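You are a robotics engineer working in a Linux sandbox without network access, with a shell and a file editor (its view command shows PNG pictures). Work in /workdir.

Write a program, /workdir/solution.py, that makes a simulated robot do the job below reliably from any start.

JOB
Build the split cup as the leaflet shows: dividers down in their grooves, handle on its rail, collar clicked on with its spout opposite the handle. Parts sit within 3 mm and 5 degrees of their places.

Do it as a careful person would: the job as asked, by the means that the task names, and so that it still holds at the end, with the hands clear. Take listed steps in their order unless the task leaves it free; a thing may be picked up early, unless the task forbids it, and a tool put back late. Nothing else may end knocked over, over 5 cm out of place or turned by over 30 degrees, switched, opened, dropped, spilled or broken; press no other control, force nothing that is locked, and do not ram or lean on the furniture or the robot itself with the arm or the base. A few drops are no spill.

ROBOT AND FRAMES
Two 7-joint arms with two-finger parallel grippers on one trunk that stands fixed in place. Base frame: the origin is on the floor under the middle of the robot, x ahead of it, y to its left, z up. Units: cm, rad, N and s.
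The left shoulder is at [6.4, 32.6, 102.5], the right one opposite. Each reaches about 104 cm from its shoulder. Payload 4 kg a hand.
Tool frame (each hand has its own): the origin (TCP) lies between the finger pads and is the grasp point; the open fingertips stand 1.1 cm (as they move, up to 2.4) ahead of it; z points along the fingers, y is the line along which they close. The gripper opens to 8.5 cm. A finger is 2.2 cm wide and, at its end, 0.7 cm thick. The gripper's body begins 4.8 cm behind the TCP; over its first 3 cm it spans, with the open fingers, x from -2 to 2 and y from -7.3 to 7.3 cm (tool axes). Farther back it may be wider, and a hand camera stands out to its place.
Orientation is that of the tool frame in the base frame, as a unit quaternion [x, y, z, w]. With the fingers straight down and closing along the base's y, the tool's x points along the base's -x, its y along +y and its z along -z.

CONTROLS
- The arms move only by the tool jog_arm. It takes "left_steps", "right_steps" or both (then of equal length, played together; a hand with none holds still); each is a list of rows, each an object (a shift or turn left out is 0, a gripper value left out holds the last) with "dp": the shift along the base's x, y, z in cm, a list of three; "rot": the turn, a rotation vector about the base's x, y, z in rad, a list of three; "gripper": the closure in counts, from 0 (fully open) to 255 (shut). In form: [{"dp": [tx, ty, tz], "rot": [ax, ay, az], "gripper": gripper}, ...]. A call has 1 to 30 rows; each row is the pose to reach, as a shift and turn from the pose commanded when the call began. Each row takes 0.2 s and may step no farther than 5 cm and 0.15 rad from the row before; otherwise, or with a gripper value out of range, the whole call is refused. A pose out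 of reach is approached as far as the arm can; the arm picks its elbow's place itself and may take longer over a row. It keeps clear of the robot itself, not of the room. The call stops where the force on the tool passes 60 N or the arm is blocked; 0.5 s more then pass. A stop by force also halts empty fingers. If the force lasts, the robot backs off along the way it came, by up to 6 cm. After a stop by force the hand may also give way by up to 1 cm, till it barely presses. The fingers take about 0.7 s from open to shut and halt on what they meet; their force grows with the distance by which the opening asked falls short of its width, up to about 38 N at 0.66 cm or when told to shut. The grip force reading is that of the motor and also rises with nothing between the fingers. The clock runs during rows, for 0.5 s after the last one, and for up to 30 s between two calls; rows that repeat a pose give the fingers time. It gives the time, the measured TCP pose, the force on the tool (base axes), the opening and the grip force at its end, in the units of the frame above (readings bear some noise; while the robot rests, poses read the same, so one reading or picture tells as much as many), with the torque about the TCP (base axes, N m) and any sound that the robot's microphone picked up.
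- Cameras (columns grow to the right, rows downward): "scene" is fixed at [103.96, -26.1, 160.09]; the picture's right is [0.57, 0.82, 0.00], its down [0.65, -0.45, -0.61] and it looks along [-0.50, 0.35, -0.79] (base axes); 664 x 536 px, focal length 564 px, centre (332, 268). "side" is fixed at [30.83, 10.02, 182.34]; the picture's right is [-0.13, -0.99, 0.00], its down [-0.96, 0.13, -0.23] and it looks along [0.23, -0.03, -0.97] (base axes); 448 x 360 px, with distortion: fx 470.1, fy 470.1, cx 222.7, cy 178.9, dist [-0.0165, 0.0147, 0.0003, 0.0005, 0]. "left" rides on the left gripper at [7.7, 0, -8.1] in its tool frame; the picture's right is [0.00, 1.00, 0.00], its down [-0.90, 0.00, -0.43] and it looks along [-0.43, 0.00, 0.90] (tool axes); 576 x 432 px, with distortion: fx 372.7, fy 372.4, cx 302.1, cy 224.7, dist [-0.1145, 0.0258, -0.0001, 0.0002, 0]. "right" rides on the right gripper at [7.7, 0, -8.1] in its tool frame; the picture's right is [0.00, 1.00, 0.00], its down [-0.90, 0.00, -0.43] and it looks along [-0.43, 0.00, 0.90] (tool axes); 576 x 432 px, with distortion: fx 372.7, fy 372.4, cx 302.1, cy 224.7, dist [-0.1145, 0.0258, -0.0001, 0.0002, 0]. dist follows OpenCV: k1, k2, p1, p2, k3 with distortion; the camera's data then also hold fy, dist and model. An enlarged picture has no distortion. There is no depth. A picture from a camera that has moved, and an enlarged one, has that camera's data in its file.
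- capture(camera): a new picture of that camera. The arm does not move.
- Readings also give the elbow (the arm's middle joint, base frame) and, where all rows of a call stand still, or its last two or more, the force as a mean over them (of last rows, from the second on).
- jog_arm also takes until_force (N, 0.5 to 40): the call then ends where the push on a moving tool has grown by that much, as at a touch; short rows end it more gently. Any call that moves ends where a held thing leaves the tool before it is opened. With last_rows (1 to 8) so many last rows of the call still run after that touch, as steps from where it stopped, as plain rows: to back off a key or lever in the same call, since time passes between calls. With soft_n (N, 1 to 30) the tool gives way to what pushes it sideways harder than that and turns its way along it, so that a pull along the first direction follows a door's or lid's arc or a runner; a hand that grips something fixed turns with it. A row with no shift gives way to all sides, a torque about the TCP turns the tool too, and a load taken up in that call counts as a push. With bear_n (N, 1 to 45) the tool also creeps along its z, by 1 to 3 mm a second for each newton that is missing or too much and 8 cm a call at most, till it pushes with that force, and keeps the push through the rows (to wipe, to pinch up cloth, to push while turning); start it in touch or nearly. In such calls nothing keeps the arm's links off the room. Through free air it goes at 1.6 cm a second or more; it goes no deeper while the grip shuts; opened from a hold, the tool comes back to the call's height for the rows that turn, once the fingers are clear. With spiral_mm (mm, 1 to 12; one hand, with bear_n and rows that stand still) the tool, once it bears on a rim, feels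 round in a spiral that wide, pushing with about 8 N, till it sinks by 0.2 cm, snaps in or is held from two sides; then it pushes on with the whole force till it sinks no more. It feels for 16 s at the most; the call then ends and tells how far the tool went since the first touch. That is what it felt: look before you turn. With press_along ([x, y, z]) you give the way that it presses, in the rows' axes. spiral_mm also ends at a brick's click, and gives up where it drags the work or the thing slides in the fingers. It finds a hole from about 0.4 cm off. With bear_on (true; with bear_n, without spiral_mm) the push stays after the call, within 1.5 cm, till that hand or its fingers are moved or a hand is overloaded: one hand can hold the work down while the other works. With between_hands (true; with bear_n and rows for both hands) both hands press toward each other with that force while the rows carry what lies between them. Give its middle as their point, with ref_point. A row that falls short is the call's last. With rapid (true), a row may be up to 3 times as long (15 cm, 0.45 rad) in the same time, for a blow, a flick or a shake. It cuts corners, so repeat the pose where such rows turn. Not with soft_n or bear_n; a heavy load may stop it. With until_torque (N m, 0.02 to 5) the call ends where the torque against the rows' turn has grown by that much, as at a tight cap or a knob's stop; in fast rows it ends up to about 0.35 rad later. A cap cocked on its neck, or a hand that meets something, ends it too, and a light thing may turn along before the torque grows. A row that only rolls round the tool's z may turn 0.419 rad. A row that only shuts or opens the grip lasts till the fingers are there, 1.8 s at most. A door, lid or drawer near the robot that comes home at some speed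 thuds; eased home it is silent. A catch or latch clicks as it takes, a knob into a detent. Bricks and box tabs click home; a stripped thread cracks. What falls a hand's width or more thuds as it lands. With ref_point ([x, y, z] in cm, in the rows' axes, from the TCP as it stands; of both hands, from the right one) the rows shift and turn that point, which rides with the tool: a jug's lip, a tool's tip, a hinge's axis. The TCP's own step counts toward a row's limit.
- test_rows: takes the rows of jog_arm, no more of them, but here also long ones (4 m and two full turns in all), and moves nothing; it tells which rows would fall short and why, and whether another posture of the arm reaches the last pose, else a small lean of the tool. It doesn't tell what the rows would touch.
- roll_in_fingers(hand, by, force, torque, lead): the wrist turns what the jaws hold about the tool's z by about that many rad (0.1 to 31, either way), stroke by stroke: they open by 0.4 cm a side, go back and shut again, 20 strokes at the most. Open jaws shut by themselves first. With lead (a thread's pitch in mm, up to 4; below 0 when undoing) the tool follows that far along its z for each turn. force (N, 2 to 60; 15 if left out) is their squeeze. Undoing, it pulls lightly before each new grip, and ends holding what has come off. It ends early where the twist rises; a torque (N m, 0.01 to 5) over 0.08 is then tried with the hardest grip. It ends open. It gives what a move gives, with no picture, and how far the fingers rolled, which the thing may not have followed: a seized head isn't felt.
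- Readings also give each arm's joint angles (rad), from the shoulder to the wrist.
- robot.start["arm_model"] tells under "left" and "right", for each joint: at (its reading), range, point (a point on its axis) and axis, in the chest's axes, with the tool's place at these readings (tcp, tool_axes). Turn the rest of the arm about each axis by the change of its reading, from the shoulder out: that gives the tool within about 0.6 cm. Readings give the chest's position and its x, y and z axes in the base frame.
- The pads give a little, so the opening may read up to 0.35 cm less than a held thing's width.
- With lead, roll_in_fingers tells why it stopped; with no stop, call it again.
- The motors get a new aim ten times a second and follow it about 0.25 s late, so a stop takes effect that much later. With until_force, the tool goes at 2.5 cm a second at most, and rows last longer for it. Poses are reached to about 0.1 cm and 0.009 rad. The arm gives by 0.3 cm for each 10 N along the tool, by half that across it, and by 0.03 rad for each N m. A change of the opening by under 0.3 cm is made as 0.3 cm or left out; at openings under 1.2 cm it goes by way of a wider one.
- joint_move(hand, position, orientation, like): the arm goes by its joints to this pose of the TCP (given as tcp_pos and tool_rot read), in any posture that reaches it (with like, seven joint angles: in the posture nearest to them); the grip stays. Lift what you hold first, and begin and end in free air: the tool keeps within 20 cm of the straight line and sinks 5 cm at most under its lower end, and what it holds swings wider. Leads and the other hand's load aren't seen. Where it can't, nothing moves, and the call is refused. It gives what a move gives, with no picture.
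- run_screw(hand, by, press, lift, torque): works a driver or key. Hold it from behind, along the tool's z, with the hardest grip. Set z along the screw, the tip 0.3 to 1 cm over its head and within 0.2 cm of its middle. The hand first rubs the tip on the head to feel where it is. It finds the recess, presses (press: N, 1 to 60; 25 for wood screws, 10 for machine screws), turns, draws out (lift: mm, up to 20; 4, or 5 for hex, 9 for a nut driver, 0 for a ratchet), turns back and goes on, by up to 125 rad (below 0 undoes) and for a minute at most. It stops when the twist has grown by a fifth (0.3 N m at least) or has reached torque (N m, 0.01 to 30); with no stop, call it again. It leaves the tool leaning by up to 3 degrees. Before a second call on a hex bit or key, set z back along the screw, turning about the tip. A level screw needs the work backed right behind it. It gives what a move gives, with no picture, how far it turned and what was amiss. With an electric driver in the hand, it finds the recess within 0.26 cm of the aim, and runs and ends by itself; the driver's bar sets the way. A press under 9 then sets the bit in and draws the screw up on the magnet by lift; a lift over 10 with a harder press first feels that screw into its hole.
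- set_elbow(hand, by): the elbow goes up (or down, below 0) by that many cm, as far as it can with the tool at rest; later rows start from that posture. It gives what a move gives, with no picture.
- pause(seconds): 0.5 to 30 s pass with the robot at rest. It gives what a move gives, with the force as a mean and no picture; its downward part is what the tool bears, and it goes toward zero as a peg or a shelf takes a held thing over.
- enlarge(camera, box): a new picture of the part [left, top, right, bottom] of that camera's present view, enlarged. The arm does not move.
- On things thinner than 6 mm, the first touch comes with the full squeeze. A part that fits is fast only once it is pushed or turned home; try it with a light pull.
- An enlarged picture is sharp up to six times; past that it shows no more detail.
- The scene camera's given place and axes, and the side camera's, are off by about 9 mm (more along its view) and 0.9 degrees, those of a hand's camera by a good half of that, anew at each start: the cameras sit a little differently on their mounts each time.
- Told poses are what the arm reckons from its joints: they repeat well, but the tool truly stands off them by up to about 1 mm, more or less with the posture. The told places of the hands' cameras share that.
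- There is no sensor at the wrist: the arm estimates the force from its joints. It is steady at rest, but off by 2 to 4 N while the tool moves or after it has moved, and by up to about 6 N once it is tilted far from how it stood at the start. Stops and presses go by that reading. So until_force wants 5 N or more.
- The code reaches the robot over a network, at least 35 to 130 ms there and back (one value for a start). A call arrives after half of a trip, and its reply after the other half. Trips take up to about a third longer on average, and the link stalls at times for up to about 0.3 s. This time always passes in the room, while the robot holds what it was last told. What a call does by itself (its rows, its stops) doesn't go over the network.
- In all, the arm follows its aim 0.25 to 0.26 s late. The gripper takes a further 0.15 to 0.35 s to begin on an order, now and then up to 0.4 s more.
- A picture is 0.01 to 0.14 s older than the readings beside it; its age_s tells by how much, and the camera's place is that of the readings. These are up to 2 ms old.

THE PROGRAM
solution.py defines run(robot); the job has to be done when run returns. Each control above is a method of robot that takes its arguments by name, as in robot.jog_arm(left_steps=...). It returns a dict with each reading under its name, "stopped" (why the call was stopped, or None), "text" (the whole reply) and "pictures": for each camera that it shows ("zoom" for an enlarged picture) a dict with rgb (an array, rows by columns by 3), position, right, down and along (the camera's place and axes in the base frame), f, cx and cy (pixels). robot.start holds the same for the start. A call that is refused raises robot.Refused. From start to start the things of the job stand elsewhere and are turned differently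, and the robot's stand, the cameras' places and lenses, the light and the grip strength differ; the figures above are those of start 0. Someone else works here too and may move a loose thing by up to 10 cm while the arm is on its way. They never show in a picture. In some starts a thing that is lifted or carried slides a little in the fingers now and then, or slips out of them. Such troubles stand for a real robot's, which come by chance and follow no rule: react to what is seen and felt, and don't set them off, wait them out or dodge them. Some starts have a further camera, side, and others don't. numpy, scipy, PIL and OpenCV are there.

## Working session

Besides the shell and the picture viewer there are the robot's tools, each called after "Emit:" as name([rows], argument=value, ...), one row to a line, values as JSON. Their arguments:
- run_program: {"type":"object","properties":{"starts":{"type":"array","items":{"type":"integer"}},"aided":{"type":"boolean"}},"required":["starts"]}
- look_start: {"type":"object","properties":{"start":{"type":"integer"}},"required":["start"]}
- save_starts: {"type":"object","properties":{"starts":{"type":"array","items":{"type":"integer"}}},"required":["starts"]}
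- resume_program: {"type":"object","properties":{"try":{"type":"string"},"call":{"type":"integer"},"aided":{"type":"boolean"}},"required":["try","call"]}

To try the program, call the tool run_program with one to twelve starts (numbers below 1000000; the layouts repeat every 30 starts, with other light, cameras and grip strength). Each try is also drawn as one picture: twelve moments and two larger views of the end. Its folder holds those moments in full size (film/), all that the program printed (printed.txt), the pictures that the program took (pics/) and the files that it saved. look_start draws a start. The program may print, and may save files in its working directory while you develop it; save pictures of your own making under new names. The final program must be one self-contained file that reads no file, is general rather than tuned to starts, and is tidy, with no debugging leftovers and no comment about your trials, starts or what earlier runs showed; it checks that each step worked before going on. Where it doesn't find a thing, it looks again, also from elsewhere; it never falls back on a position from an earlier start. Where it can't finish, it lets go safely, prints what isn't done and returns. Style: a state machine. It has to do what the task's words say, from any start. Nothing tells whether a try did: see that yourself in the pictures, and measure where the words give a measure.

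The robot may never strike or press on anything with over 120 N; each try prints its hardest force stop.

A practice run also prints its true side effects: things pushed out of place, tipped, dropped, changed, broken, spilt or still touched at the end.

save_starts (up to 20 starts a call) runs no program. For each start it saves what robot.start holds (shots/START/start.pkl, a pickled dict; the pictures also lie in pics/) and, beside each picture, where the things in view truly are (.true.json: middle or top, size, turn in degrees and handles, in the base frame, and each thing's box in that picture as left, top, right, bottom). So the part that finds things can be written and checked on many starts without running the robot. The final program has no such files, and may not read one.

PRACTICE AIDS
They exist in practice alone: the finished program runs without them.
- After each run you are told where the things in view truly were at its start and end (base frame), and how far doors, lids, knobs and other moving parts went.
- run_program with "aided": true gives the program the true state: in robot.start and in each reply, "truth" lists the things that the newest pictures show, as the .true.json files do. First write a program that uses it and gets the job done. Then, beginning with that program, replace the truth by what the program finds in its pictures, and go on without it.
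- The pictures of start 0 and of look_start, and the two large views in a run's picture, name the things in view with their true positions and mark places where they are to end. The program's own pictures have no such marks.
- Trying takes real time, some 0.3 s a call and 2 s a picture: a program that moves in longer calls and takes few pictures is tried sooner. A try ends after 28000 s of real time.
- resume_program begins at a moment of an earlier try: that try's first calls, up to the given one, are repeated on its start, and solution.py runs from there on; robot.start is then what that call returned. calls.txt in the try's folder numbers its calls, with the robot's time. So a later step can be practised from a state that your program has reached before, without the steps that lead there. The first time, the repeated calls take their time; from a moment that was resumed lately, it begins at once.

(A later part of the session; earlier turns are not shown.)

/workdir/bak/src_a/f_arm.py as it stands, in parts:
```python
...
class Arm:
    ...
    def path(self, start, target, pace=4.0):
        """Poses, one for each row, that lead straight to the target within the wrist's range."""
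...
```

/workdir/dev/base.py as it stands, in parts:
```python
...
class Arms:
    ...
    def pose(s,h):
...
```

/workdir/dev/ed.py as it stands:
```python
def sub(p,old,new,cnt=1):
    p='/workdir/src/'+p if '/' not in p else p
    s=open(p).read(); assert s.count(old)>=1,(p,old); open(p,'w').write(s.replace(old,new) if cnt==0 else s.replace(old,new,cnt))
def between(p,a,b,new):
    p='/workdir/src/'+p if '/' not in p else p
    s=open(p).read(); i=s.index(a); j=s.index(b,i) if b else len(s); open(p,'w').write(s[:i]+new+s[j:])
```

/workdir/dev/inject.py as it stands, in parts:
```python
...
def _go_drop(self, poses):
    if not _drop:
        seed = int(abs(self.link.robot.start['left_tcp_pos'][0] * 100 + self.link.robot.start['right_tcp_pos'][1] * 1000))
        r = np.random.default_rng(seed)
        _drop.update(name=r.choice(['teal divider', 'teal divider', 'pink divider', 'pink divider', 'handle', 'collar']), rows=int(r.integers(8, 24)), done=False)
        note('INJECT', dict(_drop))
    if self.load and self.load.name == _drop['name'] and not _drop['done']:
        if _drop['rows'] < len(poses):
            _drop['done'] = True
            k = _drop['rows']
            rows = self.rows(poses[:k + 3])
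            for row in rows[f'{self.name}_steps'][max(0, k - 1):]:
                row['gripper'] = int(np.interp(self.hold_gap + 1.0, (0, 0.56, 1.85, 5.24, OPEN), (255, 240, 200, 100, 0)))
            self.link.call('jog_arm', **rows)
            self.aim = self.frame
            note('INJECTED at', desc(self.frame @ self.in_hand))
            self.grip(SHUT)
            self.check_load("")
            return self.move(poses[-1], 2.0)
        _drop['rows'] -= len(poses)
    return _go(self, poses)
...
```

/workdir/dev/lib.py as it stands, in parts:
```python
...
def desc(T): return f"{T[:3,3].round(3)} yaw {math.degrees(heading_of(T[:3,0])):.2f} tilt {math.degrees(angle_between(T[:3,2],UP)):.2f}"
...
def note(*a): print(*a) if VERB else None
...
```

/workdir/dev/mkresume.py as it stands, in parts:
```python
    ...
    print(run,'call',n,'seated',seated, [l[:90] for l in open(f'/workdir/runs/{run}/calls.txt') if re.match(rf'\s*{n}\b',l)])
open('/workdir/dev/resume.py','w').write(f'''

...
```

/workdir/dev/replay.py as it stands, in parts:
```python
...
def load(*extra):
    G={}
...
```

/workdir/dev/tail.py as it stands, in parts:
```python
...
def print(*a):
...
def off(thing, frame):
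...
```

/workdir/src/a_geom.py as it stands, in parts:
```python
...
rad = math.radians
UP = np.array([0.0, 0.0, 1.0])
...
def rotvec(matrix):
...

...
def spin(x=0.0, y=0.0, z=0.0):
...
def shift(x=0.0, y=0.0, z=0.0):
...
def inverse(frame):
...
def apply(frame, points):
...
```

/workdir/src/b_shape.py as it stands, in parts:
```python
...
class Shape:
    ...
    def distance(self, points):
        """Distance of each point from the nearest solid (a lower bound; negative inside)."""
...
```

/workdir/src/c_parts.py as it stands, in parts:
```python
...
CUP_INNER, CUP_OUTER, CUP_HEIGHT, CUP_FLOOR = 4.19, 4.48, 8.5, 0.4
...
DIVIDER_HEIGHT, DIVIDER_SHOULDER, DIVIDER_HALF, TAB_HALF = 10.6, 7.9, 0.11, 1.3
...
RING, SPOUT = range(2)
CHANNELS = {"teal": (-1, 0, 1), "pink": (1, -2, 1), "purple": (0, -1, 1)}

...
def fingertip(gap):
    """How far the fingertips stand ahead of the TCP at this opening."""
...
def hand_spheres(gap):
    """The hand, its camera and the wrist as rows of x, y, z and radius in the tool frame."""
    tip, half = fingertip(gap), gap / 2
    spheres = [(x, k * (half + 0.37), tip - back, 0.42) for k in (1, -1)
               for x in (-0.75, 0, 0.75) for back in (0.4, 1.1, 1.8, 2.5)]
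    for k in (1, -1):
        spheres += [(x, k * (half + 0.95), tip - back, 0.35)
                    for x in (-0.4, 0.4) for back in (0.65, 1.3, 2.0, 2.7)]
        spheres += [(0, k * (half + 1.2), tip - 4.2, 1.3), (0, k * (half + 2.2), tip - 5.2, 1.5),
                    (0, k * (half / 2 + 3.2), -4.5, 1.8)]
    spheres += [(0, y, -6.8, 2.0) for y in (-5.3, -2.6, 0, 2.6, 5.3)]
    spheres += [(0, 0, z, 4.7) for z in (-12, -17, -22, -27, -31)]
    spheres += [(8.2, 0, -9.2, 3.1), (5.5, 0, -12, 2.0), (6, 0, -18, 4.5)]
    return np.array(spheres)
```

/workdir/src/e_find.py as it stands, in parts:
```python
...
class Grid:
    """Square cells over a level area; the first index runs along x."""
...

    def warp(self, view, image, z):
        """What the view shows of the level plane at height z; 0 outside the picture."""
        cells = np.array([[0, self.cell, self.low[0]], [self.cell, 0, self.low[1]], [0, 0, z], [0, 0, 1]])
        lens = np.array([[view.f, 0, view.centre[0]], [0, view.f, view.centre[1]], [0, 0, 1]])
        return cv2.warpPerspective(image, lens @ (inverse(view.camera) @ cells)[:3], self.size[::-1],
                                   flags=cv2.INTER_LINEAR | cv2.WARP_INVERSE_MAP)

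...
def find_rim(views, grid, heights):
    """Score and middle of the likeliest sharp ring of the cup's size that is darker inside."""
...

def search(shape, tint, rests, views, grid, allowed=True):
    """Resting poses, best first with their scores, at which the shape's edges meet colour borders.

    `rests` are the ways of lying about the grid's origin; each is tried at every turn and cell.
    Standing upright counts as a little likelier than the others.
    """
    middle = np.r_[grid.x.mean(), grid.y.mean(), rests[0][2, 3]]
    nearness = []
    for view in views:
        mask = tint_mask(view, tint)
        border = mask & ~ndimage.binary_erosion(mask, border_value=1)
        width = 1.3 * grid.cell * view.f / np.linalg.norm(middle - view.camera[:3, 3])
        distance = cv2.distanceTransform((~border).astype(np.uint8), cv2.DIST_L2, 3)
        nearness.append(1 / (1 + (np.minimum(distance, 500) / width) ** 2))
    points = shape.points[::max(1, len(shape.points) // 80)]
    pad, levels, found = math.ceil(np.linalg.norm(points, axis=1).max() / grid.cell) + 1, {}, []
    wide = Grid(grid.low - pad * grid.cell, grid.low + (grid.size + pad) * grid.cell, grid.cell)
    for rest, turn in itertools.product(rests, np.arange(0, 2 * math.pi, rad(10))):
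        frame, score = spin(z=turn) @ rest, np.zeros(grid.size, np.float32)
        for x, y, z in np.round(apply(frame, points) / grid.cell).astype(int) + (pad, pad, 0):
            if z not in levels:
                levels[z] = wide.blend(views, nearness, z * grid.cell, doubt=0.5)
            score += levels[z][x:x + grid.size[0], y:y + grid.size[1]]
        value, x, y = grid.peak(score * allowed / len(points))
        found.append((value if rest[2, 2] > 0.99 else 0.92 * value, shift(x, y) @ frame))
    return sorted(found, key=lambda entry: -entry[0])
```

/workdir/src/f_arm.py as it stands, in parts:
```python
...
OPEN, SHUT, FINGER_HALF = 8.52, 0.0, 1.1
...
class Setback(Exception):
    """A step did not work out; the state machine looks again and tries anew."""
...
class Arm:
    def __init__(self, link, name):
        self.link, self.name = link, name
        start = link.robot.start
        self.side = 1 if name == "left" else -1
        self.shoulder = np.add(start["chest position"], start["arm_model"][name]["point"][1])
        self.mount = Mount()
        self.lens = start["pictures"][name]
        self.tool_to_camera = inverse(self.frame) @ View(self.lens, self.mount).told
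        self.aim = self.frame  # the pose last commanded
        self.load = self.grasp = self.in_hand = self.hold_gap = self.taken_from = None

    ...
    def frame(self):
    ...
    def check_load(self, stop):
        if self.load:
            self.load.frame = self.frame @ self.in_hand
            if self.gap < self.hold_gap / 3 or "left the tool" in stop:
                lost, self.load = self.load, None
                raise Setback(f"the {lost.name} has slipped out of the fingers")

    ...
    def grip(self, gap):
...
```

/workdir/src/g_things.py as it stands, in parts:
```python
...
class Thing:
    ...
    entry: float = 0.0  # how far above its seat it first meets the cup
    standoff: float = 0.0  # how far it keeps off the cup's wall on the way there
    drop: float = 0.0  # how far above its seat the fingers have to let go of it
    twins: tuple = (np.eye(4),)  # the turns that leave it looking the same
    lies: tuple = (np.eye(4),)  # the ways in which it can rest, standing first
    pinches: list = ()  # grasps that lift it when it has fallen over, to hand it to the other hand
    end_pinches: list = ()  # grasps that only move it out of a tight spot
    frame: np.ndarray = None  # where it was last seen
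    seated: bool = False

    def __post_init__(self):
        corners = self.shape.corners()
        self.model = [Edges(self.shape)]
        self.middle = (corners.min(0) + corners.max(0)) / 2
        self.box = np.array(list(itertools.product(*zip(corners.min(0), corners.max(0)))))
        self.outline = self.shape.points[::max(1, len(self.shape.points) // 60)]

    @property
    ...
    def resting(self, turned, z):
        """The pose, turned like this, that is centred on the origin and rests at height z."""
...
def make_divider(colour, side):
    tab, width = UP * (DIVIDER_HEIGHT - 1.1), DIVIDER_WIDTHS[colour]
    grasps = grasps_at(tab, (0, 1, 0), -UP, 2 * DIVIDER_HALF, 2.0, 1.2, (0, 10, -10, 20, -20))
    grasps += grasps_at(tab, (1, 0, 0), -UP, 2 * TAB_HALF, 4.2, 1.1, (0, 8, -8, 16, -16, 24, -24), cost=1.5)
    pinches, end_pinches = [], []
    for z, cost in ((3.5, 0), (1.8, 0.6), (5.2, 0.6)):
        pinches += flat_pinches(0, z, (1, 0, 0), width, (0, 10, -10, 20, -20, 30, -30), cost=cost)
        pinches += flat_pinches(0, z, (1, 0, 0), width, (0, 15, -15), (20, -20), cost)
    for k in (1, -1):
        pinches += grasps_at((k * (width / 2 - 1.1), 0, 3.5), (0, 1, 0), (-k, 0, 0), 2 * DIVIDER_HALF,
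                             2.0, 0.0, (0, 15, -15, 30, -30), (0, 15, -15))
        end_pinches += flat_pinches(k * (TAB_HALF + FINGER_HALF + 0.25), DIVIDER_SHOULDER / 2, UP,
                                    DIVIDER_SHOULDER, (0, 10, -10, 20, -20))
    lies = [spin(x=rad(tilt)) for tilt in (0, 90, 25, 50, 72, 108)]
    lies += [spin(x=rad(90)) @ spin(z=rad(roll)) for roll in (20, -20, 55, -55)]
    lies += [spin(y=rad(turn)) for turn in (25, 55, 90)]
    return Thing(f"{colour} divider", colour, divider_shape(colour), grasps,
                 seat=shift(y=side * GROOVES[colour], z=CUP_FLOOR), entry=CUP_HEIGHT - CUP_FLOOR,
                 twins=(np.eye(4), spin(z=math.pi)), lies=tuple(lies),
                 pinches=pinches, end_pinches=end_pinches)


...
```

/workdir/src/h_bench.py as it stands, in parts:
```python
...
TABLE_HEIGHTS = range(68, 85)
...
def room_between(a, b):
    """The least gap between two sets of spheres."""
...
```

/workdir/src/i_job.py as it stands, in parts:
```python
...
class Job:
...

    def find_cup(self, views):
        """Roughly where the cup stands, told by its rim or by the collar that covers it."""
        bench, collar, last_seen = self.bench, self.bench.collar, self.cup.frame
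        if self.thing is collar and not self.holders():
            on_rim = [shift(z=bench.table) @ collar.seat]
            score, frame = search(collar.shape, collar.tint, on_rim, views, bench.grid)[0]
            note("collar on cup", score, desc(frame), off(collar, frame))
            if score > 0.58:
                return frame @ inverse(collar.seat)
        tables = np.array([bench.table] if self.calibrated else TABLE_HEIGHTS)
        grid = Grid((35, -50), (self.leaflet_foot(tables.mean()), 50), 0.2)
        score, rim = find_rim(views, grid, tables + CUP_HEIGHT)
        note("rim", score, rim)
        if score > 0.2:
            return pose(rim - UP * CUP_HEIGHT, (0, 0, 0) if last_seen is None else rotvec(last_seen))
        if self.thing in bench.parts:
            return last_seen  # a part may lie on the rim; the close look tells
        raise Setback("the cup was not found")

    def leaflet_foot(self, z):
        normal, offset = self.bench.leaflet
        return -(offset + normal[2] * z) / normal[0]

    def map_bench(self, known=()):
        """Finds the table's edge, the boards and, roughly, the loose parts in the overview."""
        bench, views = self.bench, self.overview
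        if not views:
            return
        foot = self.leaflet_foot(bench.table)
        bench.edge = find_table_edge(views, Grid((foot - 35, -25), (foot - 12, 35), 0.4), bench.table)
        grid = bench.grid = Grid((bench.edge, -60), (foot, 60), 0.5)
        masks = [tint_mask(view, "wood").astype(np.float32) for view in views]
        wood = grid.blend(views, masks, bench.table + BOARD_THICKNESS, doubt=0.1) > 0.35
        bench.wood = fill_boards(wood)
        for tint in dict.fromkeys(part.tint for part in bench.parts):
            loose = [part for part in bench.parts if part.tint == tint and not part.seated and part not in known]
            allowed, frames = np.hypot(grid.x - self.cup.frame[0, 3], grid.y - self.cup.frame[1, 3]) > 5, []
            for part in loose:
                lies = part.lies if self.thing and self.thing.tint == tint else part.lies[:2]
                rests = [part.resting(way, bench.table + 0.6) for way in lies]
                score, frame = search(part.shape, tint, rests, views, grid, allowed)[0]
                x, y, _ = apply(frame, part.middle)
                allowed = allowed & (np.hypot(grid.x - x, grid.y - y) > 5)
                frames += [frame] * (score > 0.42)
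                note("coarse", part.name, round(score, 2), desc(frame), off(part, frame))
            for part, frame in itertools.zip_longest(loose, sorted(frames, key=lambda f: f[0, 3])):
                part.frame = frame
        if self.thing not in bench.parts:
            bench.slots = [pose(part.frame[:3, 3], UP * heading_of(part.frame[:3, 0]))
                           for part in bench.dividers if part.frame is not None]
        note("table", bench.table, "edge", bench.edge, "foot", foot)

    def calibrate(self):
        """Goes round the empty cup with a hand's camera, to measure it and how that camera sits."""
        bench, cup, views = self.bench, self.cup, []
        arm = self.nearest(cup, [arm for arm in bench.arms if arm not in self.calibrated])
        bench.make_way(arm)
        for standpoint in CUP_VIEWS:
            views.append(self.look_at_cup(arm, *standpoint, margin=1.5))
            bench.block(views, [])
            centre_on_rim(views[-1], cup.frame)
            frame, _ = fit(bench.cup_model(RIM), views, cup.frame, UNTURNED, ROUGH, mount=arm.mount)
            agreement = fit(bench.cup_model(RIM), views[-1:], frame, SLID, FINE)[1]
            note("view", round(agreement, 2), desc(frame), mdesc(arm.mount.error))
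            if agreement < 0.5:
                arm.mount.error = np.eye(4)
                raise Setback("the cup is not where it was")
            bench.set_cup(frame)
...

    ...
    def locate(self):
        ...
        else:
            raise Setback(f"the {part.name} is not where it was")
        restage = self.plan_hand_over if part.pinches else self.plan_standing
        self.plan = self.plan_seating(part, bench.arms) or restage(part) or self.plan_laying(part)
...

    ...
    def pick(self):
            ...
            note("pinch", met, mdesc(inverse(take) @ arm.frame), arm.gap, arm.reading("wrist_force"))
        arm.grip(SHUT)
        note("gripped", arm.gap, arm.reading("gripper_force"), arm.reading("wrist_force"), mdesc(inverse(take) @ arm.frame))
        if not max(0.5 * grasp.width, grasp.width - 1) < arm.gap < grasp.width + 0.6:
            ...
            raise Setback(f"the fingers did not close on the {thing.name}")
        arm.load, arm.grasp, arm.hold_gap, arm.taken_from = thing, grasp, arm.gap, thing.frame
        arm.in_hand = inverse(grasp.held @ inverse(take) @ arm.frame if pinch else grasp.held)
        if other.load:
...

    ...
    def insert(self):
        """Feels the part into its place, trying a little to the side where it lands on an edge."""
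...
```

Emit:
resume_program(try="028_start26", call=333, aided=true)

```text
start 26: the program ran to its end; ended at 703 s after 153 calls; force stops 0; side effects: none; picture: runs/036_start26/film.png
truly, at the start (base frame, cm): white split cup middle [69.6, 4.4, 80.2], turned 103.0 degrees; narrow pink divider middle [61.6, 30.3, 82.2], turned -87.0 degrees; wide teal divider middle [62.2, 18.7, 82.2], turned -87.0 degrees; wide teal divider middle [70.1, 30.8, 82.2], turned -87.0 degrees; narrow pink divider middle [70.7, 19.2, 82.2], turned -87.0 degrees; purple cup handle middle [69.7, -11.3, 79.4], turned 164.0 degrees; grey spout collar middle [61.0, -22.5, 78.2], turned 1.0 degrees; cup parts board middle [67.2, -20.5, 76.4], turned -90.0 degrees
truly, at the end (base frame, cm): white split cup middle [62.1, -0.6, 80.2], turned -113.0 degrees; narrow pink divider middle [64.7, -1.2, 81.7], turned -113.0 degrees; wide teal divider middle [63.1, -0.5, 81.7], turned 67.0 degrees; wide teal divider middle [61.5, 0.2, 81.7], turned 67.0 degrees; narrow pink divider middle [60.0, 0.9, 81.7], turned 67.0 degrees; purple cup handle middle [59.7, -6.3, 79.9], turned -113.0 degrees; grey spout collar middle [62.7, 0.8, 84.6], turned -114.0 degrees
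truly, parts that move: kitchen scale tare button slides from 0 (shut) to 2 (open) mm: -0 at the start, -0 to -0 on the way, -0 at the end; spinner switch turns from -12 (shut) to 12 (open) degrees: -12 at the start, -12 to -12 on the way, -12 at the end; spinner plate turns from 0 (shut) to 360 (open) degrees: -0 at the start, -0 to -0 on the way, -0 at the end
setback in inspect: the cup is not where it was
the split cup is built
cpu 55
```

Emit:
resume_program(try="028_start21", call=197, aided=true)

```text
start 21: the program ran to its end; ended at 433 s after 93 calls; force stops 0; side effects: none; picture: runs/037_start21/film.png
truly, at the start (base frame, cm): white split cup middle [71.2, 4.9, 80.2], turned -123.0 degrees; narrow pink divider middle [68.2, 35.3, 82.2], turned -90.0 degrees; wide teal divider middle [68.2, 23.7, 82.2], turned -90.0 degrees; wide teal divider middle [76.7, 35.3, 82.2], turned -90.0 degrees; narrow pink divider middle [76.7, 23.7, 82.2], turned -90.0 degrees; purple cup handle middle [64.4, -7.2, 79.4], turned -118.0 degrees; grey spout collar middle [72.6, -24.0, 78.2], turned -90.0 degrees; cup parts board middle [70.9, -17.4, 76.4], turned -85.0 degrees
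truly, at the end (base frame, cm): white split cup middle [66.2, 6.3, 80.2], turned -115.0 degrees; narrow pink divider middle [68.8, 5.8, 81.7], turned 64.0 degrees; wide teal divider middle [67.3, 6.4, 81.7], turned -115.0 degrees; wide teal divider middle [65.7, 7.1, 81.7], turned -115.0 degrees; narrow pink divider middle [76.7, 23.7, 82.2], turned -90.0 degrees; purple cup handle middle [64.4, -7.2, 79.4], turned -118.0 degrees; grey spout collar middle [72.6, -24.0, 78.2], turned -90.0 degrees
the split cup is built
cpu 16
```

```bash
cd /workdir && cp -r src bak/src_h && cat > dev/brief.sh <<'E'
#!/bin/bash
grep -v "coarse\|^\[[0-9]*\] view\|STATE \(survey\|choose\|carry\|recover\|locate\|pick\|inspect\)\|table \|rim \|lifted\|^\[[0-9]*\] $\|\] mount\|   press\|\] cup " /workdir/runs/$1/notes.txt | python3 -c "
import sys,re
for l in sys.stdin:
    l=re.sub(r'\[(\(\d[^\]]*\))\]',lambda m:'max %s of %d'%(max(re.findall(r'[\d.]+',m[1])),m[1].count('(')),l)
    print(re.sub(' +',' ',l.rstrip())[:${2:-170}])"
E
chmod +x dev/brief.sh; dev/brief.sh 035_start28; echo; head -40 runs/036_start26/notes.txt | cut -c1-200
```

```text
[3] STATE unfold pink divider t 273.4
[43] loose pink divider max 0.11 of 20 [52.01 15.74 89.15] yaw 174.9 tilt 91.7 <off [-14.91 -9.99 6.8 ] 78.9 true tilt 0>
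[43] inspect 1.0 [61.67 14. 76.01] yaw -114.1 tilt 0.0
[43] check pink divider 0.0 t [0. 0. 0.] r [ 0. -0. -0.] <off [ -7.64 -15.03 -0.49] -29.2 true tilt 0>
[49] loose pink divider max 1.0 of 2 [62.46 37.75 78.18] yaw 94.5 tilt 90.0 <off [ 0.05 0.06 -0.02] 0.5 true tilt 90>
[49] plan left 9.81 grasp t [-0.25 0.8 3.5 ] r [ 83.74 -58.63 83.74] goal [67.75 40.28 79.92] yaw 0.0 tilt 45.0
[53] before grasp 1.0 t [-0.07 0. -0.01] r [ 0.02 0.03 -0.04] <off [0.04 0. 0. ] 0.5 true tilt 90>
[56] pinch True t [-0.03 -0. 0.26] r [0.29 0.04 0.12] 6.73 [-0.8 -1.7 0.9]
[57] gripped 3.91 29.1 [-5. -2.3 21. ] t [ 0.38 0.27 -1.2 ] r [0.84 0.75 0.03]
>> setback in pick: the fingers did not close on the pink divider
[99] loose pink divider max 0.11 of 20 [69.08 20.45 87.16] yaw -5.9 tilt 65.2 <off [ -3.63 -12.22 7.18] 78.1 true tilt 0>
[99] inspect 1.0 [61.68 13.98 76. ] yaw -113.2 tilt 0.0
[99] check pink divider 0.0 t [0. 0. 0.] r [0. 0. 0.] <off [ -8.03 -14.95 -0.5 ] -29.1 true tilt 0>
[105] loose pink divider max 0.99 of 2 [62.85 38.78 76.92] yaw 92.5 tilt 89.9 <off [ 0.04 0.11 -0.06] 0.5 true tilt 90>
[105] plan left 5.99 grasp t [0. 1.82 3.5 ] r [ 69.28 -69.28 69.28] goal [68.2 41.12 79.82] yaw 0.0 tilt 45.0
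[109] before grasp 0.95 t [-0.06 0.03 -0.06] r [0.01 0.04 0.08] <off [-0.02 0.05 -0.03] 0.5 true tilt 90>
[112] pinch True t [ 0.03 -0.1 0.28] r [ 0.49 -0.12 -0.14] 7.09 [-0.8 0.7 1.8]
[113] ! jog_arm ['stopped in row 3 (left hand): the held thing left the tool; the commanded pose is now the measured one']
[113] gripped 0.0 24.1 [-1.2 -1.2 2.1] t [ 0.33 -0.19 -0.74] r [ 0.36 0.56 -0.02]
>> setback in pick: the fingers did not close on the pink divider
[157] loose pink divider max 0.11 of 20 [68.28 23.97 81.55] yaw -51.3 tilt 38.2 <off [-6.86 -5.06 3.51] 32.7 true tilt 0>
[157] inspect 1.0 [61.68 14.01 75.99] yaw -113.1 tilt 0.0
[157] check pink divider 0.0 t [0. 0. 0.] r [0. 0. 0.] <off [ -8.02 -14.82 -0.51] -29.2 true tilt 0>
[164] loose pink divider max 1.0 of 2 [63.05 38.66 76.91] yaw 94.2 tilt 89.9 <off [ 0.04 0.15 -0.08] 0.2 true tilt 90>
[164] plan left 6.76 grasp t [0. 1.82 5.2 ] r [ 69.28 -69.28 69.28] goal [68.34 41.17 79.92] yaw 0.0 tilt 45.0
[168] before grasp 0.93 t [-0.05 0.02 -0.07] r [-0.1 0.06 0.14] <off [-0.03 0.1 -0.05] 0.3 true tilt 90>
[171] pinch True t [-0.06 -0.11 0.26] r [0.32 0.1 0.03] 7.12 [-0.8 -2.2 1.8]
[172] gripped 6.19 33.6 [-1.5 -0.6 5.3] t [ 0.03 -0.13 -0.04] r [0.44 0.11 0.03]
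[173] STATE hand_over pink divider t 507.0
[174] route [[13.9, 39.1, 7.7], [14.3, 38.8, 8.9]]
[175] ! jog_arm ['stopped in row 7 (left hand): the held thing left the tool; the commanded pose is now the measured one']
>> setback in hand_over: the pink divider has slipped out of the fingers
[216] loose pink divider max 0.2 of 20 [52.29 15.86 89.36] yaw 45.4 tilt 89.8 <off [-15.08 -9.84 7.18] -50.6 true tilt 0>
[216] inspect 1.0 [61.67 14.01 76.01] yaw -113.2 tilt 0.0
[216] check pink divider 0.0 t [0. 0. 0.] r [ 0. 0. -0.] <off [ -8.13 -14.92 -0.49] -29.1 true tilt 0>
[225] loose pink divider max 1.0 of 2 [62.48 39.54 76.98] yaw 65.4 tilt 75.8 <off [ 0.06 0.12 -0.12] 0.4 true tilt 75>
[225] plan left 7.59 grasp t [0. 1.99 5.5 ] r [ 76.58 -76.58 64.26] goal [67.2 39.12 79.82] yaw 0.0 tilt 45.0
[229] before grasp 1.0 t [-0.02 0.01 -0.05] r [-0.34 -0.05 0.34] <off [-0. 0.12 -0.09] 0.5 true tilt 75>
[232] pinch False t [0.03 0.09 1.33] r [ 0.02 -0.01 0.23] 7.12 [-0.9 -0.9 -0.7]
[233] gripped 6.19 33.6 [-2.7 0. 3.2] t [0.03 0.05 1.22] r [0.16 0.08 0.13]
[234] STATE hand_over pink divider t 600.7
[235] route [[12.7, 37.5, 8.2], [12.9, 35.9, 8.1]]
[237] held 1.0 moved t [ 0.02 0.03 -0.02] r [ 0.23 -0.35 -0.09] to seat False <off [ 0.07 -0.02 -0.07] 0.7 true tilt 45> max 1.0 of 3
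>> setback in hand_over: the pink divider cannot be handed over
[240] route [[12.9, 35.9, 13.3], [12.7, 37.4, 8.2]]
[241] route [[12.7, 37.4, 8.2]]
[243] set down True t [0.01 0.36 0.16] r [0.36 0.1 0.09] 6.19
[285] loose pink divider max 0.21 of 20 [52.11 15.6 89.36] yaw 69.2 tilt 89.7 <off [-15.28 -10.07 7.18] -26.8 true tilt 0>
[285] inspect 1.0 [61.68 14. 76. ] yaw -113.1 tilt 0.0
[285] check pink divider 0.0 t [0. 0. 0.] r [-0. 0. -0.] <off [ -8.12 -14.93 -0.5 ] -29.2 true tilt 0>
[294] loose pink divider max 0.99 of 2 [62.36 39.46 76.99] yaw 66.0 tilt 75.9 <off [ 0.06 0.09 -0.12] -0.0 true tilt 75>
[294] plan left 8.71 grasp t [-0. 1.99 5.5 ] r [ 76.58 76.58 -64.26] goal [67.2 39.12 79.82] yaw 0.0 tilt 45.0
[299] before grasp 1.0 t [-0.03 -0.02 -0.03] r [-0.32 -0.13 0.26] <off [ 0.01 0.06 -0.12] -0.1 true tilt 75>
[302] pinch False t [ 0.01 -0.03 1.26] r [-0.07 -0.22 0.09] 7.12 [-0.8 -1.2 -0.2]
[303] gripped 6.19 33.5 [-1.4 -0.8 2.1] t [-0. -0.02 1.23] r [-0.21 -0.31 0.09]
[304] STATE hand_over pink divider t 715.7
[305] route [[12.6, 37.4, 8.2], [13.0, 35.9, 8.1]]
[308] held 1.0 moved t [-0.02 0.05 -0.01] r [ 0.17 -0.04 0.2 ] to seat False <off [-0.03 -0.03 -0.07] 0.2 true tilt 45> max 1.0 of 3
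[308] plan right 2.37 grasp t [-0.41 0. 10.63] r [177.27 0. 31.26] goal [64.08 12.97 76.4 ] yaw 66.8 tilt 0.0
[313] before grasp 0.99 t [-0. 0.2 0.02] r [0.06 0.01 0.08] <off [-0.03 0.09 -0.02] 0.2 true tilt 45>
[316] gripped 0.25 27.8 [ 1.6 -0.6 1.7] t [-0.06 0. 0.1 ] r [-0.09 -0.14 -0.33]
[318] STATE align pink divider t 738.1
[324] route [[12.6, 31.7, 11.4], [12.6, 31.7, 26.0], [9.7, 12.6, 26.0], [9.7, 12.6, 22.1]]
[333] held 0.99 moved t [ 0.08 -0.06 0.06] r [-0.57 -0.38 0.72] to seat t [ 0.13 -0.07 11.13] r [-0.77 -0.12 1.19] <off [ 0.09 0.04 -0.05] 0.6 true tilt 0> max 0.99 of 3
[337] held 0.93 moved t [-0.04 0.02 0.01] r [ 0.08 -0.01 0.33] to seat t [0.05 0.06 8.51] r [0.27 0.03 0.6 ] <off [ 0.02 -0.01 -0.05] 1.0 true tilt 1> max 0.93 of 3
[338] STATE insert pink divider t 780.9
[340] lower 6.8 (0, 0) False t [-0.01 -0.03 6.73] r [-0.15 0.36 0.21] [-0.3 0.7 1.7] [-0.43 -0.07 -0.21]
[341] lower -0.3 (0, 0) False t [ 0.1 -0.01 -0.03] r [-0.27 0.17 0.19] [-0.3 -0.6 4.2] [-0.14 -0.11 -0.02]
[343] STATE check pink divider t 792.0
[345] check pink divider 0.78 t [-0.06 0.01 -0.01] r [-0. -0. 0.09] <off [-0. 0.1 0.03] -0.1 true tilt 0>
[349] STATE finish pink divider t 801.2
>> the split cup is built
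>> cpu 85

[3] STATE unfold collar t 466.3
[5] STATE survey collar t 476.7
[31] collar on cup 0.6493391394615173 [ 80.   -51.    83.28] yaw 140.0 tilt 0.0 <off [ 12.36 -37.28   6.4 ] -8.0 true tilt 0>
[31] coarse collar 0.74 [ 67.99 -13.74  76.54] yaw 130.0 tilt 0.0 <off [ 0.47  0.1  -0.34] -18.0 true tilt 0>
[31] table 75.98 edge 54.36664654619833 foot 77.76664654619833
[31] STATE inspect collar t 500.1
[40] loose collar [(0.32), (0.29), (0.32), (0.29), (0.26), (0.25)] [ 84.57 -51.73  82.  ] yaw 149.9 tilt 2.9 <off [ 16.86 -38.08   5.12] 1.9 true tilt 0>
[40] inspect 0.14 [ 79.97 -50.9   75.91] yaw -40.0 tilt 0.0
[40] 
>> setback in inspect: the cup is not where it was
[40] STATE recover collar t 507.0
[42] STATE survey collar t 521.2
[65] collar on cup 0.4977397620677948 [ 77.87 -44.    83.28] yaw -70.0 tilt 0.0 <off [ 11.3  -31.81   6.4 ] 142.0 true tilt 0>
[65] rim 0.4299684762954712 [62.   -0.6  84.48]
[65] coarse collar 0.75 [ 68.21 -13.98  76.54] yaw 150.0 tilt 0.0 <off [ 0.47 -0.4  -0.34] 2.0 true tilt 0>
[65] table 75.98 edge 54.36664654619833 foot 77.76664654619833
[65] STATE inspect collar t 542.1
[74] loose collar [(0.32), (0.3), (0.32), (0.39), (0.36), (0.33)] [65.41 -5.51 76.94] yaw -150.3 tilt 3.0 <off [-2.3   7.17  0.11] 61.7 true tilt 0>
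[74] inspect 0.94 [62.12 -0.57 75.93] yaw -40.0 tilt 0.0
[74] mount right t [ 0.   -0.33 -0.32] r [-0.23  0.12 -0.49] 0.86 [62.11 -0.57 75.93] yaw -112.3 tilt 0.0 <off [-0.11 -0.1  -0.02] 0.7 true tilt 0>
[74] check collar 0.26 t [-0.03  0.03  0.12] r [-0.   -0.    0.04] <off [-4.46 13.41  6.47] -80.3 true tilt 0>
[74] coarse collar 0.75 [ 68.21 -13.98  76.54] yaw 150.0 tilt 0.0 <off [ 0.47 -0.4  -0.34] 2.0 true tilt 0>
[74] table 75.98 edge 54.36664654619833 foot 77.76664654619833
[74] STATE choose collar t 549.1
[74] STATE locate collar t 549.1
[80] loose collar [(0.69), (0.68), (0.92), (0.92)] [ 67.64 -13.77  76.82] yaw 148.2 tilt 0.3 <off [-0.09 -0.15 -0.06] 0.2 true tilt 0>
[80] STATE pick collar t 573.7
[80] plan right 0.56 grasp t [-4.4   0.    2.99] r [-127.28 -127.28   -0.  ] goal [62.11 -0.57 83.78] yaw 67.7 tilt 0.0
[85] before grasp 0.9 t [-0.03 -0.02  0.1 ] r [-0.07 -0.08  0.13] <off [-0.05 -0.14  0.04] 0.3 true tilt 0>
[88] gripped 0.84 34.8 [-1.1  0.2  0.5] t [ 0.   -0.   -0.02] r [ 0.36 -0.22 -0.08]
[89] lifted 0.84 [-0.8  0.7 -1.6]
[89] STATE carry collar t 598.9
[89] STATE align collar t 598.9
[90] route [[17.1, -16.1, 9.1], [15.8, -14.7, 9.1], [15.8, -14.7, 17.4], [6.1, -4.6, 17.4], [6.1, -4.6, 14.4]]
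[101] cup 0.84 t [-0.04  0.01 -0.01] r [-0.  -0.  -0.1] <off [-0.08 -0.07  0.02] 0.6 true tilt 0>
[101] held 0.88 moved t [0.09 0.05 0.15] r [-0.07 -1.74 -0.17] to seat t [ 0.03 -0.01  4.29] r [-0.16 -1.87 -0.23] <off [ 0.01 -0.06  0.01] 0.4 true tilt 2> [(0.73), (0.88), (0.21)]
[105] cup 0.71 t [-0.01  0.01 -0.01] r [ 0.    0.   -0.04] <off [-0.08 -0.06  0.02] 0.5 true tilt 0>
[105] held 0.91 moved t [-0.   -0.01 -0.02] r [ 0.07 -0.16  0.11] to seat t [-0.02  0.02  1.66] r [ 0.32  0.03 -0.08] <off [-0.01 -0.06 -0.05] 0.5 true tilt 0> [(0.91), (0.91), (0.31)]
[106] STATE insert collar t 636.2
[108] lower 0.45 (0, 0) False t [-0.    0.02  0.37] r [ 0.32  0.03 -0.08] [ 0.4  1.3 -0.1] [-0.11  0.   -0.02]
```

```bash
cd /workdir && python3 - <<'E'
import sys; sys.path.insert(0,'dev')
from replay import load
import numpy as np,math
G=load(); globals().update({k:v for k,v in G.items() if not k.startswith('_') and k!='print'})
d=make_divider('pink',1)
def sp(g,gap,dz=0):
    s=hand_spheres(gap); return np.c_[apply(g.frame@shift(z=dz),s[:,:3]),s[:,3]]
seen=set()
for p in d.pinches:
    r=[min(room_between(sp(p,p.width,dz),sp(g,g.opening)) for dz in (0,1.2)) for g in d.grasps]
    key=(round(p.width,1),round(apply(p.frame,(0,0,fingertip(p.width)))[2],1),round(math.degrees(math.asin(p.frame[2,2]))),'cam to tab' if p.frame[2,0]>0 else 'cam away')
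    if key not in seen: seen.add(key); print(key,sum(x>0.3 for x in r[:10]),sum(x>0.3 for x in r[10:]))
E
```

```text
(6.2, np.float64(3.5), 0, 'cam away') 10 14
(6.2, np.float64(3.5), 0, 'cam to tab') 10 12
(6.2, np.float64(3.5), -10, 'cam away') 10 14
(6.2, np.float64(3.5), 10, 'cam to tab') 10 13
(6.2, np.float64(3.5), 10, 'cam away') 10 14
(6.2, np.float64(3.5), -10, 'cam to tab') 4 11
(6.2, np.float64(3.5), -20, 'cam away') 10 13
(6.2, np.float64(3.5), 20, 'cam to tab') 10 14
(6.2, np.float64(3.5), 20, 'cam away') 10 14
(6.2, np.float64(3.5), -20, 'cam to tab') 0 7
(6.2, np.float64(3.5), -30, 'cam away') 10 12
(6.2, np.float64(3.5), 30, 'cam to tab') 10 14
(6.2, np.float64(3.5), 30, 'cam away') 10 14
(6.2, np.float64(3.5), -30, 'cam to tab') 0 4
(5.8, np.float64(3.5), 0, 'cam away') 10 14
(5.8, np.float64(3.5), 0, 'cam to tab') 10 13
(5.8, np.float64(3.2), -15, 'cam away') 10 14
(5.8, np.float64(3.8), 15, 'cam to tab') 10 14
(5.8, np.float64(3.8), 15, 'cam away') 10 14
(5.8, np.float64(3.2), -15, 'cam to tab') 0 9
(6.2, np.float64(1.8), 0, 'cam away') 10 14
(6.2, np.float64(1.8), 0, 'cam to tab') 10 13
(6.2, np.float64(1.8), -10, 'cam away') 10 14
(6.2, np.float64(1.8), 10, 'cam to tab') 10 14
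(6.2, np.float64(1.8), 10, 'cam away') 10 14
(6.2, np.float64(1.8), -10, 'cam to tab') 10 12
(6.2, np.float64(1.8), -20, 'cam away') 10 14
(6.2, np.float64(1.8), 20, 'cam to tab') 10 14
(6.2, np.float64(1.8), 20, 'cam away') 10 14
(6.2, np.float64(1.8), -20, 'cam to tab') 0 10
(6.2, np.float64(1.8), -30, 'cam away') 10 13
(6.2, np.float64(1.8), 30, 'cam to tab') 10 14
(6.2, np.float64(1.8), 30, 'cam away') 10 14
(6.2, np.float64(1.8), -30, 'cam to tab') 0 7
(5.8, np.float64(1.8), 0, 'cam away') 10 14
(5.8, np.float64(1.8), 0, 'cam to tab') 10 14
(5.8, np.float64(1.5), -15, 'cam away') 10 14
(5.8, np.float64(2.1), 15, 'cam to tab') 10 14
(5.8, np.float64(2.1), 15, 'cam away') 10 14
(5.8, np.float64(1.5), -15, 'cam to tab') 2 12
(6.2, np.float64(5.2), 0, 'cam away') 10 14
(6.2, np.float64(5.2), 0, 'cam to tab') 10 11
(6.2, np.float64(5.2), -10, 'cam away') 10 14
(6.2, np.float64(5.2), 10, 'cam to tab') 10 12
(6.2, np.float64(5.2), 10, 'cam away') 10 14
(6.2, np.float64(5.2), -10, 'cam to tab') 0 8
(6.2, np.float64(5.2), -20, 'cam away') 10 12
(6.2, np.float64(5.2), 20, 'cam to tab') 10 13
(6.2, np.float64(5.2), 20, 'cam away') 10 14
(6.2, np.float64(5.2), -20, 'cam to tab') 0 5
(6.2, np.float64(5.2), -30, 'cam away') 10 11
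(6.2, np.float64(5.2), 30, 'cam to tab') 10 14
(6.2, np.float64(5.2), 30, 'cam away') 10 14
(6.2, np.float64(5.2), -30, 'cam to tab') 0 3
(5.8, np.float64(5.2), 0, 'cam away') 10 14
(5.8, np.float64(5.2), 0, 'cam to tab') 6 11
(5.8, np.float64(4.9), -15, 'cam away') 10 14
(5.8, np.float64(5.5), 15, 'cam to tab') 10 13
(5.8, np.float64(5.5), 15, 'cam away') 10 14
(5.8, np.float64(4.9), -15, 'cam to tab') 0 7
(0.2, np.float64(3.5), 0, 'cam to tab') 9 14
(0.2, np.float64(3.5), 15, 'cam to tab') 10 14
(0.2, np.float64(3.5), -15, 'cam to tab') 7 14
(0.2, np.float64(3.5), 30, 'cam to tab') 10 14
(0.2, np.float64(3.5), -30, 'cam to tab') 5 0
(0.2, np.float64(3.5), 0, 'cam away') 10 14
(0.2, np.float64(3.5), -15, 'cam away') 10 14
(0.2, np.float64(3.5), 15, 'cam away') 10 14
(0.2, np.float64(3.5), -30, 'cam away') 9 14
(0.2, np.float64(3.5), 30, 'cam away') 10 14
```

```bash
cd /workdir && cat > /tmp/e5.py <<'E'
import sys; sys.path.insert(0,'/workdir/dev')
from ed import *
J='i_job.py'
sub('c_parts.py','''CHANNELS = {''','''HAND_CAMERA = (8.2, 0, -9.2)  # the middle of its body, in the tool frame
CHANNELS = {''')
sub('c_parts.py','(8.2, 0, -9.2, 3.1)','(*HAND_CAMERA, 3.1)')
sub('g_things.py','''    lies = [spin(x=rad(tilt))''','''    pinches = [pinch for pinch in pinches if apply(pinch.frame, HAND_CAMERA)[2] < DIVIDER_HEIGHT + 2]
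    lies = [spin(x=rad(tilt))''')
sub('g_things.py','''    seated: bool = False
''','''    missed: np.ndarray = None  # where it was last looked for in vain
    seated: bool = False
''')
sub('f_arm.py','self.hold_gap = self.taken_from','self.least_gap = self.taken_from')
sub('f_arm.py','self.gap < self.hold_gap / 3','self.gap < self.least_gap')
sub(J,'''        arm.grip(SHUT)
        note("gripped"''','''        arm.grip(grasp.width - 1.3 if pinch else SHUT)
        note("gripped"''')
sub(J,'''        arm.load, arm.grasp, arm.hold_gap, arm.taken_from = thing, grasp, arm.gap, thing.frame
''','''        arm.load, arm.grasp, arm.taken_from = thing, grasp, thing.frame
        arm.least_gap = max(arm.gap / 3, pinch * (grasp.width - 1))
''')
between(J,'    def find_cup(','    def leaflet_foot(','''    def find_cup(self, views):
        """Roughly where the cup stands, told by its rim or by the collar that covers it."""
        bench, collar, last_seen = self.bench, self.bench.collar, self.cup.frame
        tables = np.array([bench.table] if self.calibrated else TABLE_HEIGHTS)
        grid = Grid((35, -50), (self.leaflet_foot(tables.mean()), 50), 0.2)
        score, rim = find_rim(views, grid, tables + CUP_HEIGHT)
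        note("rim", score, rim)
        if score > 0.2:
            return pose(rim - UP * CUP_HEIGHT, (0, 0, 0) if last_seen is None else rotvec(last_seen))
        if self.thing not in bench.parts:
            raise Setback("the cup was not found")
        grid = Grid(self.cup.centre - 12, self.cup.centre + 12, 0.5)
        score, frame = search(collar.shape, collar.tint, [shift(z=bench.table) @ collar.seat], views, grid)[0]
        note("collar on cup", score, desc(frame), off(collar, frame))
        return frame @ inverse(collar.seat) if self.thing is collar and score > 0.58 else last_seen

''')
between(J,'        for tint in dict.fromkeys(','        if self.thing not in bench.parts:\n            bench.slots','''        for tint in dict.fromkeys(part.tint for part in bench.parts):
            self.find_loose([part for part in bench.parts
                             if part.tint == tint and not part.seated and part not in known])
''')
sub(J,'''    def calibrate(self):''','''    def find_loose(self, alike):
        """Finds parts that look alike in the overview; the one nearest to the robot comes first."""
        bench, grid, frames = self.bench, self.bench.grid, []
        likely = np.where(bench.wood, 1, 0.88) * (grid.distance(self.cup.frame[:3, 3]) > 5)
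        for part in alike:
            if part.missed is not None:
                likely[grid.distance(part.missed) < 5] *= 0.8
        for part in alike:
            lies = part.lies if self.thing in alike else part.lies[:2]
            rests = [part.resting(way, bench.table + 0.6) for way in lies]
            score, frame = search(part.shape, part.tint, rests, self.overview, grid, likely)[0]
            likely *= grid.distance(apply(frame, part.middle)) > 5
            frames += [frame] * (score > 0.37)
            note("coarse", part.name, round(score, 2), desc(frame), off(part, frame))
        for part, frame in itertools.zip_longest(alike, sorted(frames, key=lambda found: found[0, 3])):
            part.frame = frame

    def calibrate(self):''')
sub('e_find.py','def search(shape, tint, rests, views, grid, allowed=True):','def search(shape, tint, rests, views, grid, likely=1.0):')
sub('e_find.py','score * allowed / len(points)','score * likely / len(points)')
sub('e_find.py','''    Standing upright counts as a little likelier than the others.''','''    Standing upright counts as a little likelier than the others, and `likely` weighs the cells.''')
sub('e_find.py','''    def warp(self, view, image, z):''','''    def distance(self, point):
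        return np.hypot(self.x - point[0], self.y - point[1])

    def warp(self, view, image, z):''')
sub(J,'''        else:
            raise Setback(f"the {part.name} is not where it was")''','''        else:
            part.missed = part.centre
            raise Setback(f"the {part.name} is not where it was")''')
p='/workdir/dev/inject.py'
sub(p,'self.hold_gap + 1.0','self.gap + 0.6')
E
python3 /tmp/e5.py; python3 - <<'E'
import glob,re,numpy as np,collections
S=collections.defaultdict(list)
for f in sorted(glob.glob('/workdir/runs/0[23][0-9]_*/notes.txt')):
    if int(f.split('/')[-2][:3])<26: continue
    for l in open(f):
        m=re.match(r'\[(\d+)\] coarse (\w+)[a-z ]*([\d.]+) .*<off \[(.*?)\] (\S+)',l)
        if m:
            o=np.linalg.norm([float(x) for x in m[4].split()]); S[m[2],bool(o<3.5)].append(float(m[3]))
for k in sorted(S):
    v=np.sort(S[k]); print(k,len(v),v[:8] if k[1] else v[::-1][:8], 'median',np.median(v))
E
```

```text
('collar', True) 297 [0.45 0.47 0.51 0.51 0.52 0.52 0.54 0.54] median 0.72
('handle', False) 22 [0.5 0.5 0.5 0.5 0.5 0.5 0.5 0.5] median 0.49
('handle', True) 260 [0.53 0.56 0.57 0.57 0.57 0.57 0.57 0.57] median 0.65
('pink', False) 9 [0.5  0.5  0.49 0.49 0.47 0.47 0.45 0.45] median 0.47
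('pink', True) 416 [0.29 0.29 0.29 0.29 0.3  0.3  0.3  0.3 ] median 0.69
('teal', False) 26 [0.48 0.45 0.44 0.44 0.44 0.44 0.44 0.44] median 0.38
('teal', True) 176 [0.55 0.57 0.57 0.57 0.57 0.57 0.57 0.57] median 0.65
```

```bash
cd /workdir && ls && ls src dev runs | head -120 && wc -l src/*.py && cat dev/build.sh dev/inject.py
```

```text
bak
dev
pics
runs
shots
solution.py
src
start0
dev:
ba.py
base.py
brief.sh
build.sh
calls.py
coarse.py
collar_views.pkl
dbg.py
ed.py
fake.py
firstloose.py
geo2.py
geo3.py
geo_cup.py
geo_parts.py
inhand.py
inject.py
joints.py
lay.py
lib.py
mkresume.py
mont.py
moved.py
moves.py
planall.py
relerr.py
replay.py
resume.py
resume15.py
sb.py
show.py
surv.py
tail.py
x_geo.py
x_survey.py

runs:
003_start0
004_start0
005_start1
007_start0
008_start27
009_start30
009_start35
010_start63
010_start65
010_start70
010_start72
010_start76
010_start78
010_start79
010_start81
010_start82
010_start84
010_start87
010_start89
011_start30
012_start30
013_start30
014_start30
015_start30
016_start30
017_start30
018_start30
019_start30
020_start13
020_start2
021_start13
021_start30
022_start13
023_start13
024_start1
024_start10
024_start11
024_start12
024_start14
024_start2
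024_start3
024_start4
024_start6
024_start7
024_start8
024_start9
025_start10
025_start3
025_start42
025_start49
025_start51
025_start52
025_start58
025_start59
025_start6
025_start60
025_start8
025_start95
026_start15
026_start16
026_start17
026_start18
026_start20
026_start23
026_start49
026_start51
026_start52
026_start59
026_start6
026_start95
027_start15
028_start16
028_start19
028_start21
028_start22
028_start24
028_start25
028_start26
028_start28
028_start29
028_start31
028_start32
    93 src/a_geom.py
    80 src/b_shape.py
   135 src/c_parts.py
   247 src/d_fit.py
   178 src/e_find.py
   217 src/f_arm.py
   139 src/g_things.py
   290 src/h_bench.py
   666 src/i_job.py
  2045 total
#!/bin/bash
# dev/build.sh [extra files]: development build with recorder
cd /workdir; cat src/[a-z]_*.py "$@" dev/tail.py > solution.py; python3 -m py_compile solution.py && rm -rf __pycache__


# dev only: the hand is opened once in the middle of a carry, to practise finding a dropped part
_go = Arm.go
_drop = {}
def _go_drop(self, poses):
    if not _drop:
        seed = int(abs(self.link.robot.start['left_tcp_pos'][0] * 100 + self.link.robot.start['right_tcp_pos'][1] * 1000))
        r = np.random.default_rng(seed)
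        _drop.update(name=r.choice(['teal divider', 'teal divider', 'pink divider', 'pink divider', 'handle', 'collar']), rows=int(r.integers(8, 24)), done=False)
        note('INJECT', dict(_drop))
    if self.load and self.load.name == _drop['name'] and not _drop['done']:
        if _drop['rows'] < len(poses):
            _drop['done'] = True
            k = _drop['rows']
            rows = self.rows(poses[:k + 3])
            for row in rows[f'{self.name}_steps'][max(0, k - 1):]:
                row['gripper'] = int(np.interp(self.gap + 0.6, (0, 0.56, 1.85, 5.24, OPEN), (255, 240, 200, 100, 0)))
            self.link.call('jog_arm', **rows)
            self.aim = self.frame
            note('INJECTED at', desc(self.frame @ self.in_hand))
            self.grip(SHUT)
            self.check_load("")
            return self.move(poses[-1], 2.0)
        _drop['rows'] -= len(poses)
    return _go(self, poses)
Arm.go = _go_drop
```

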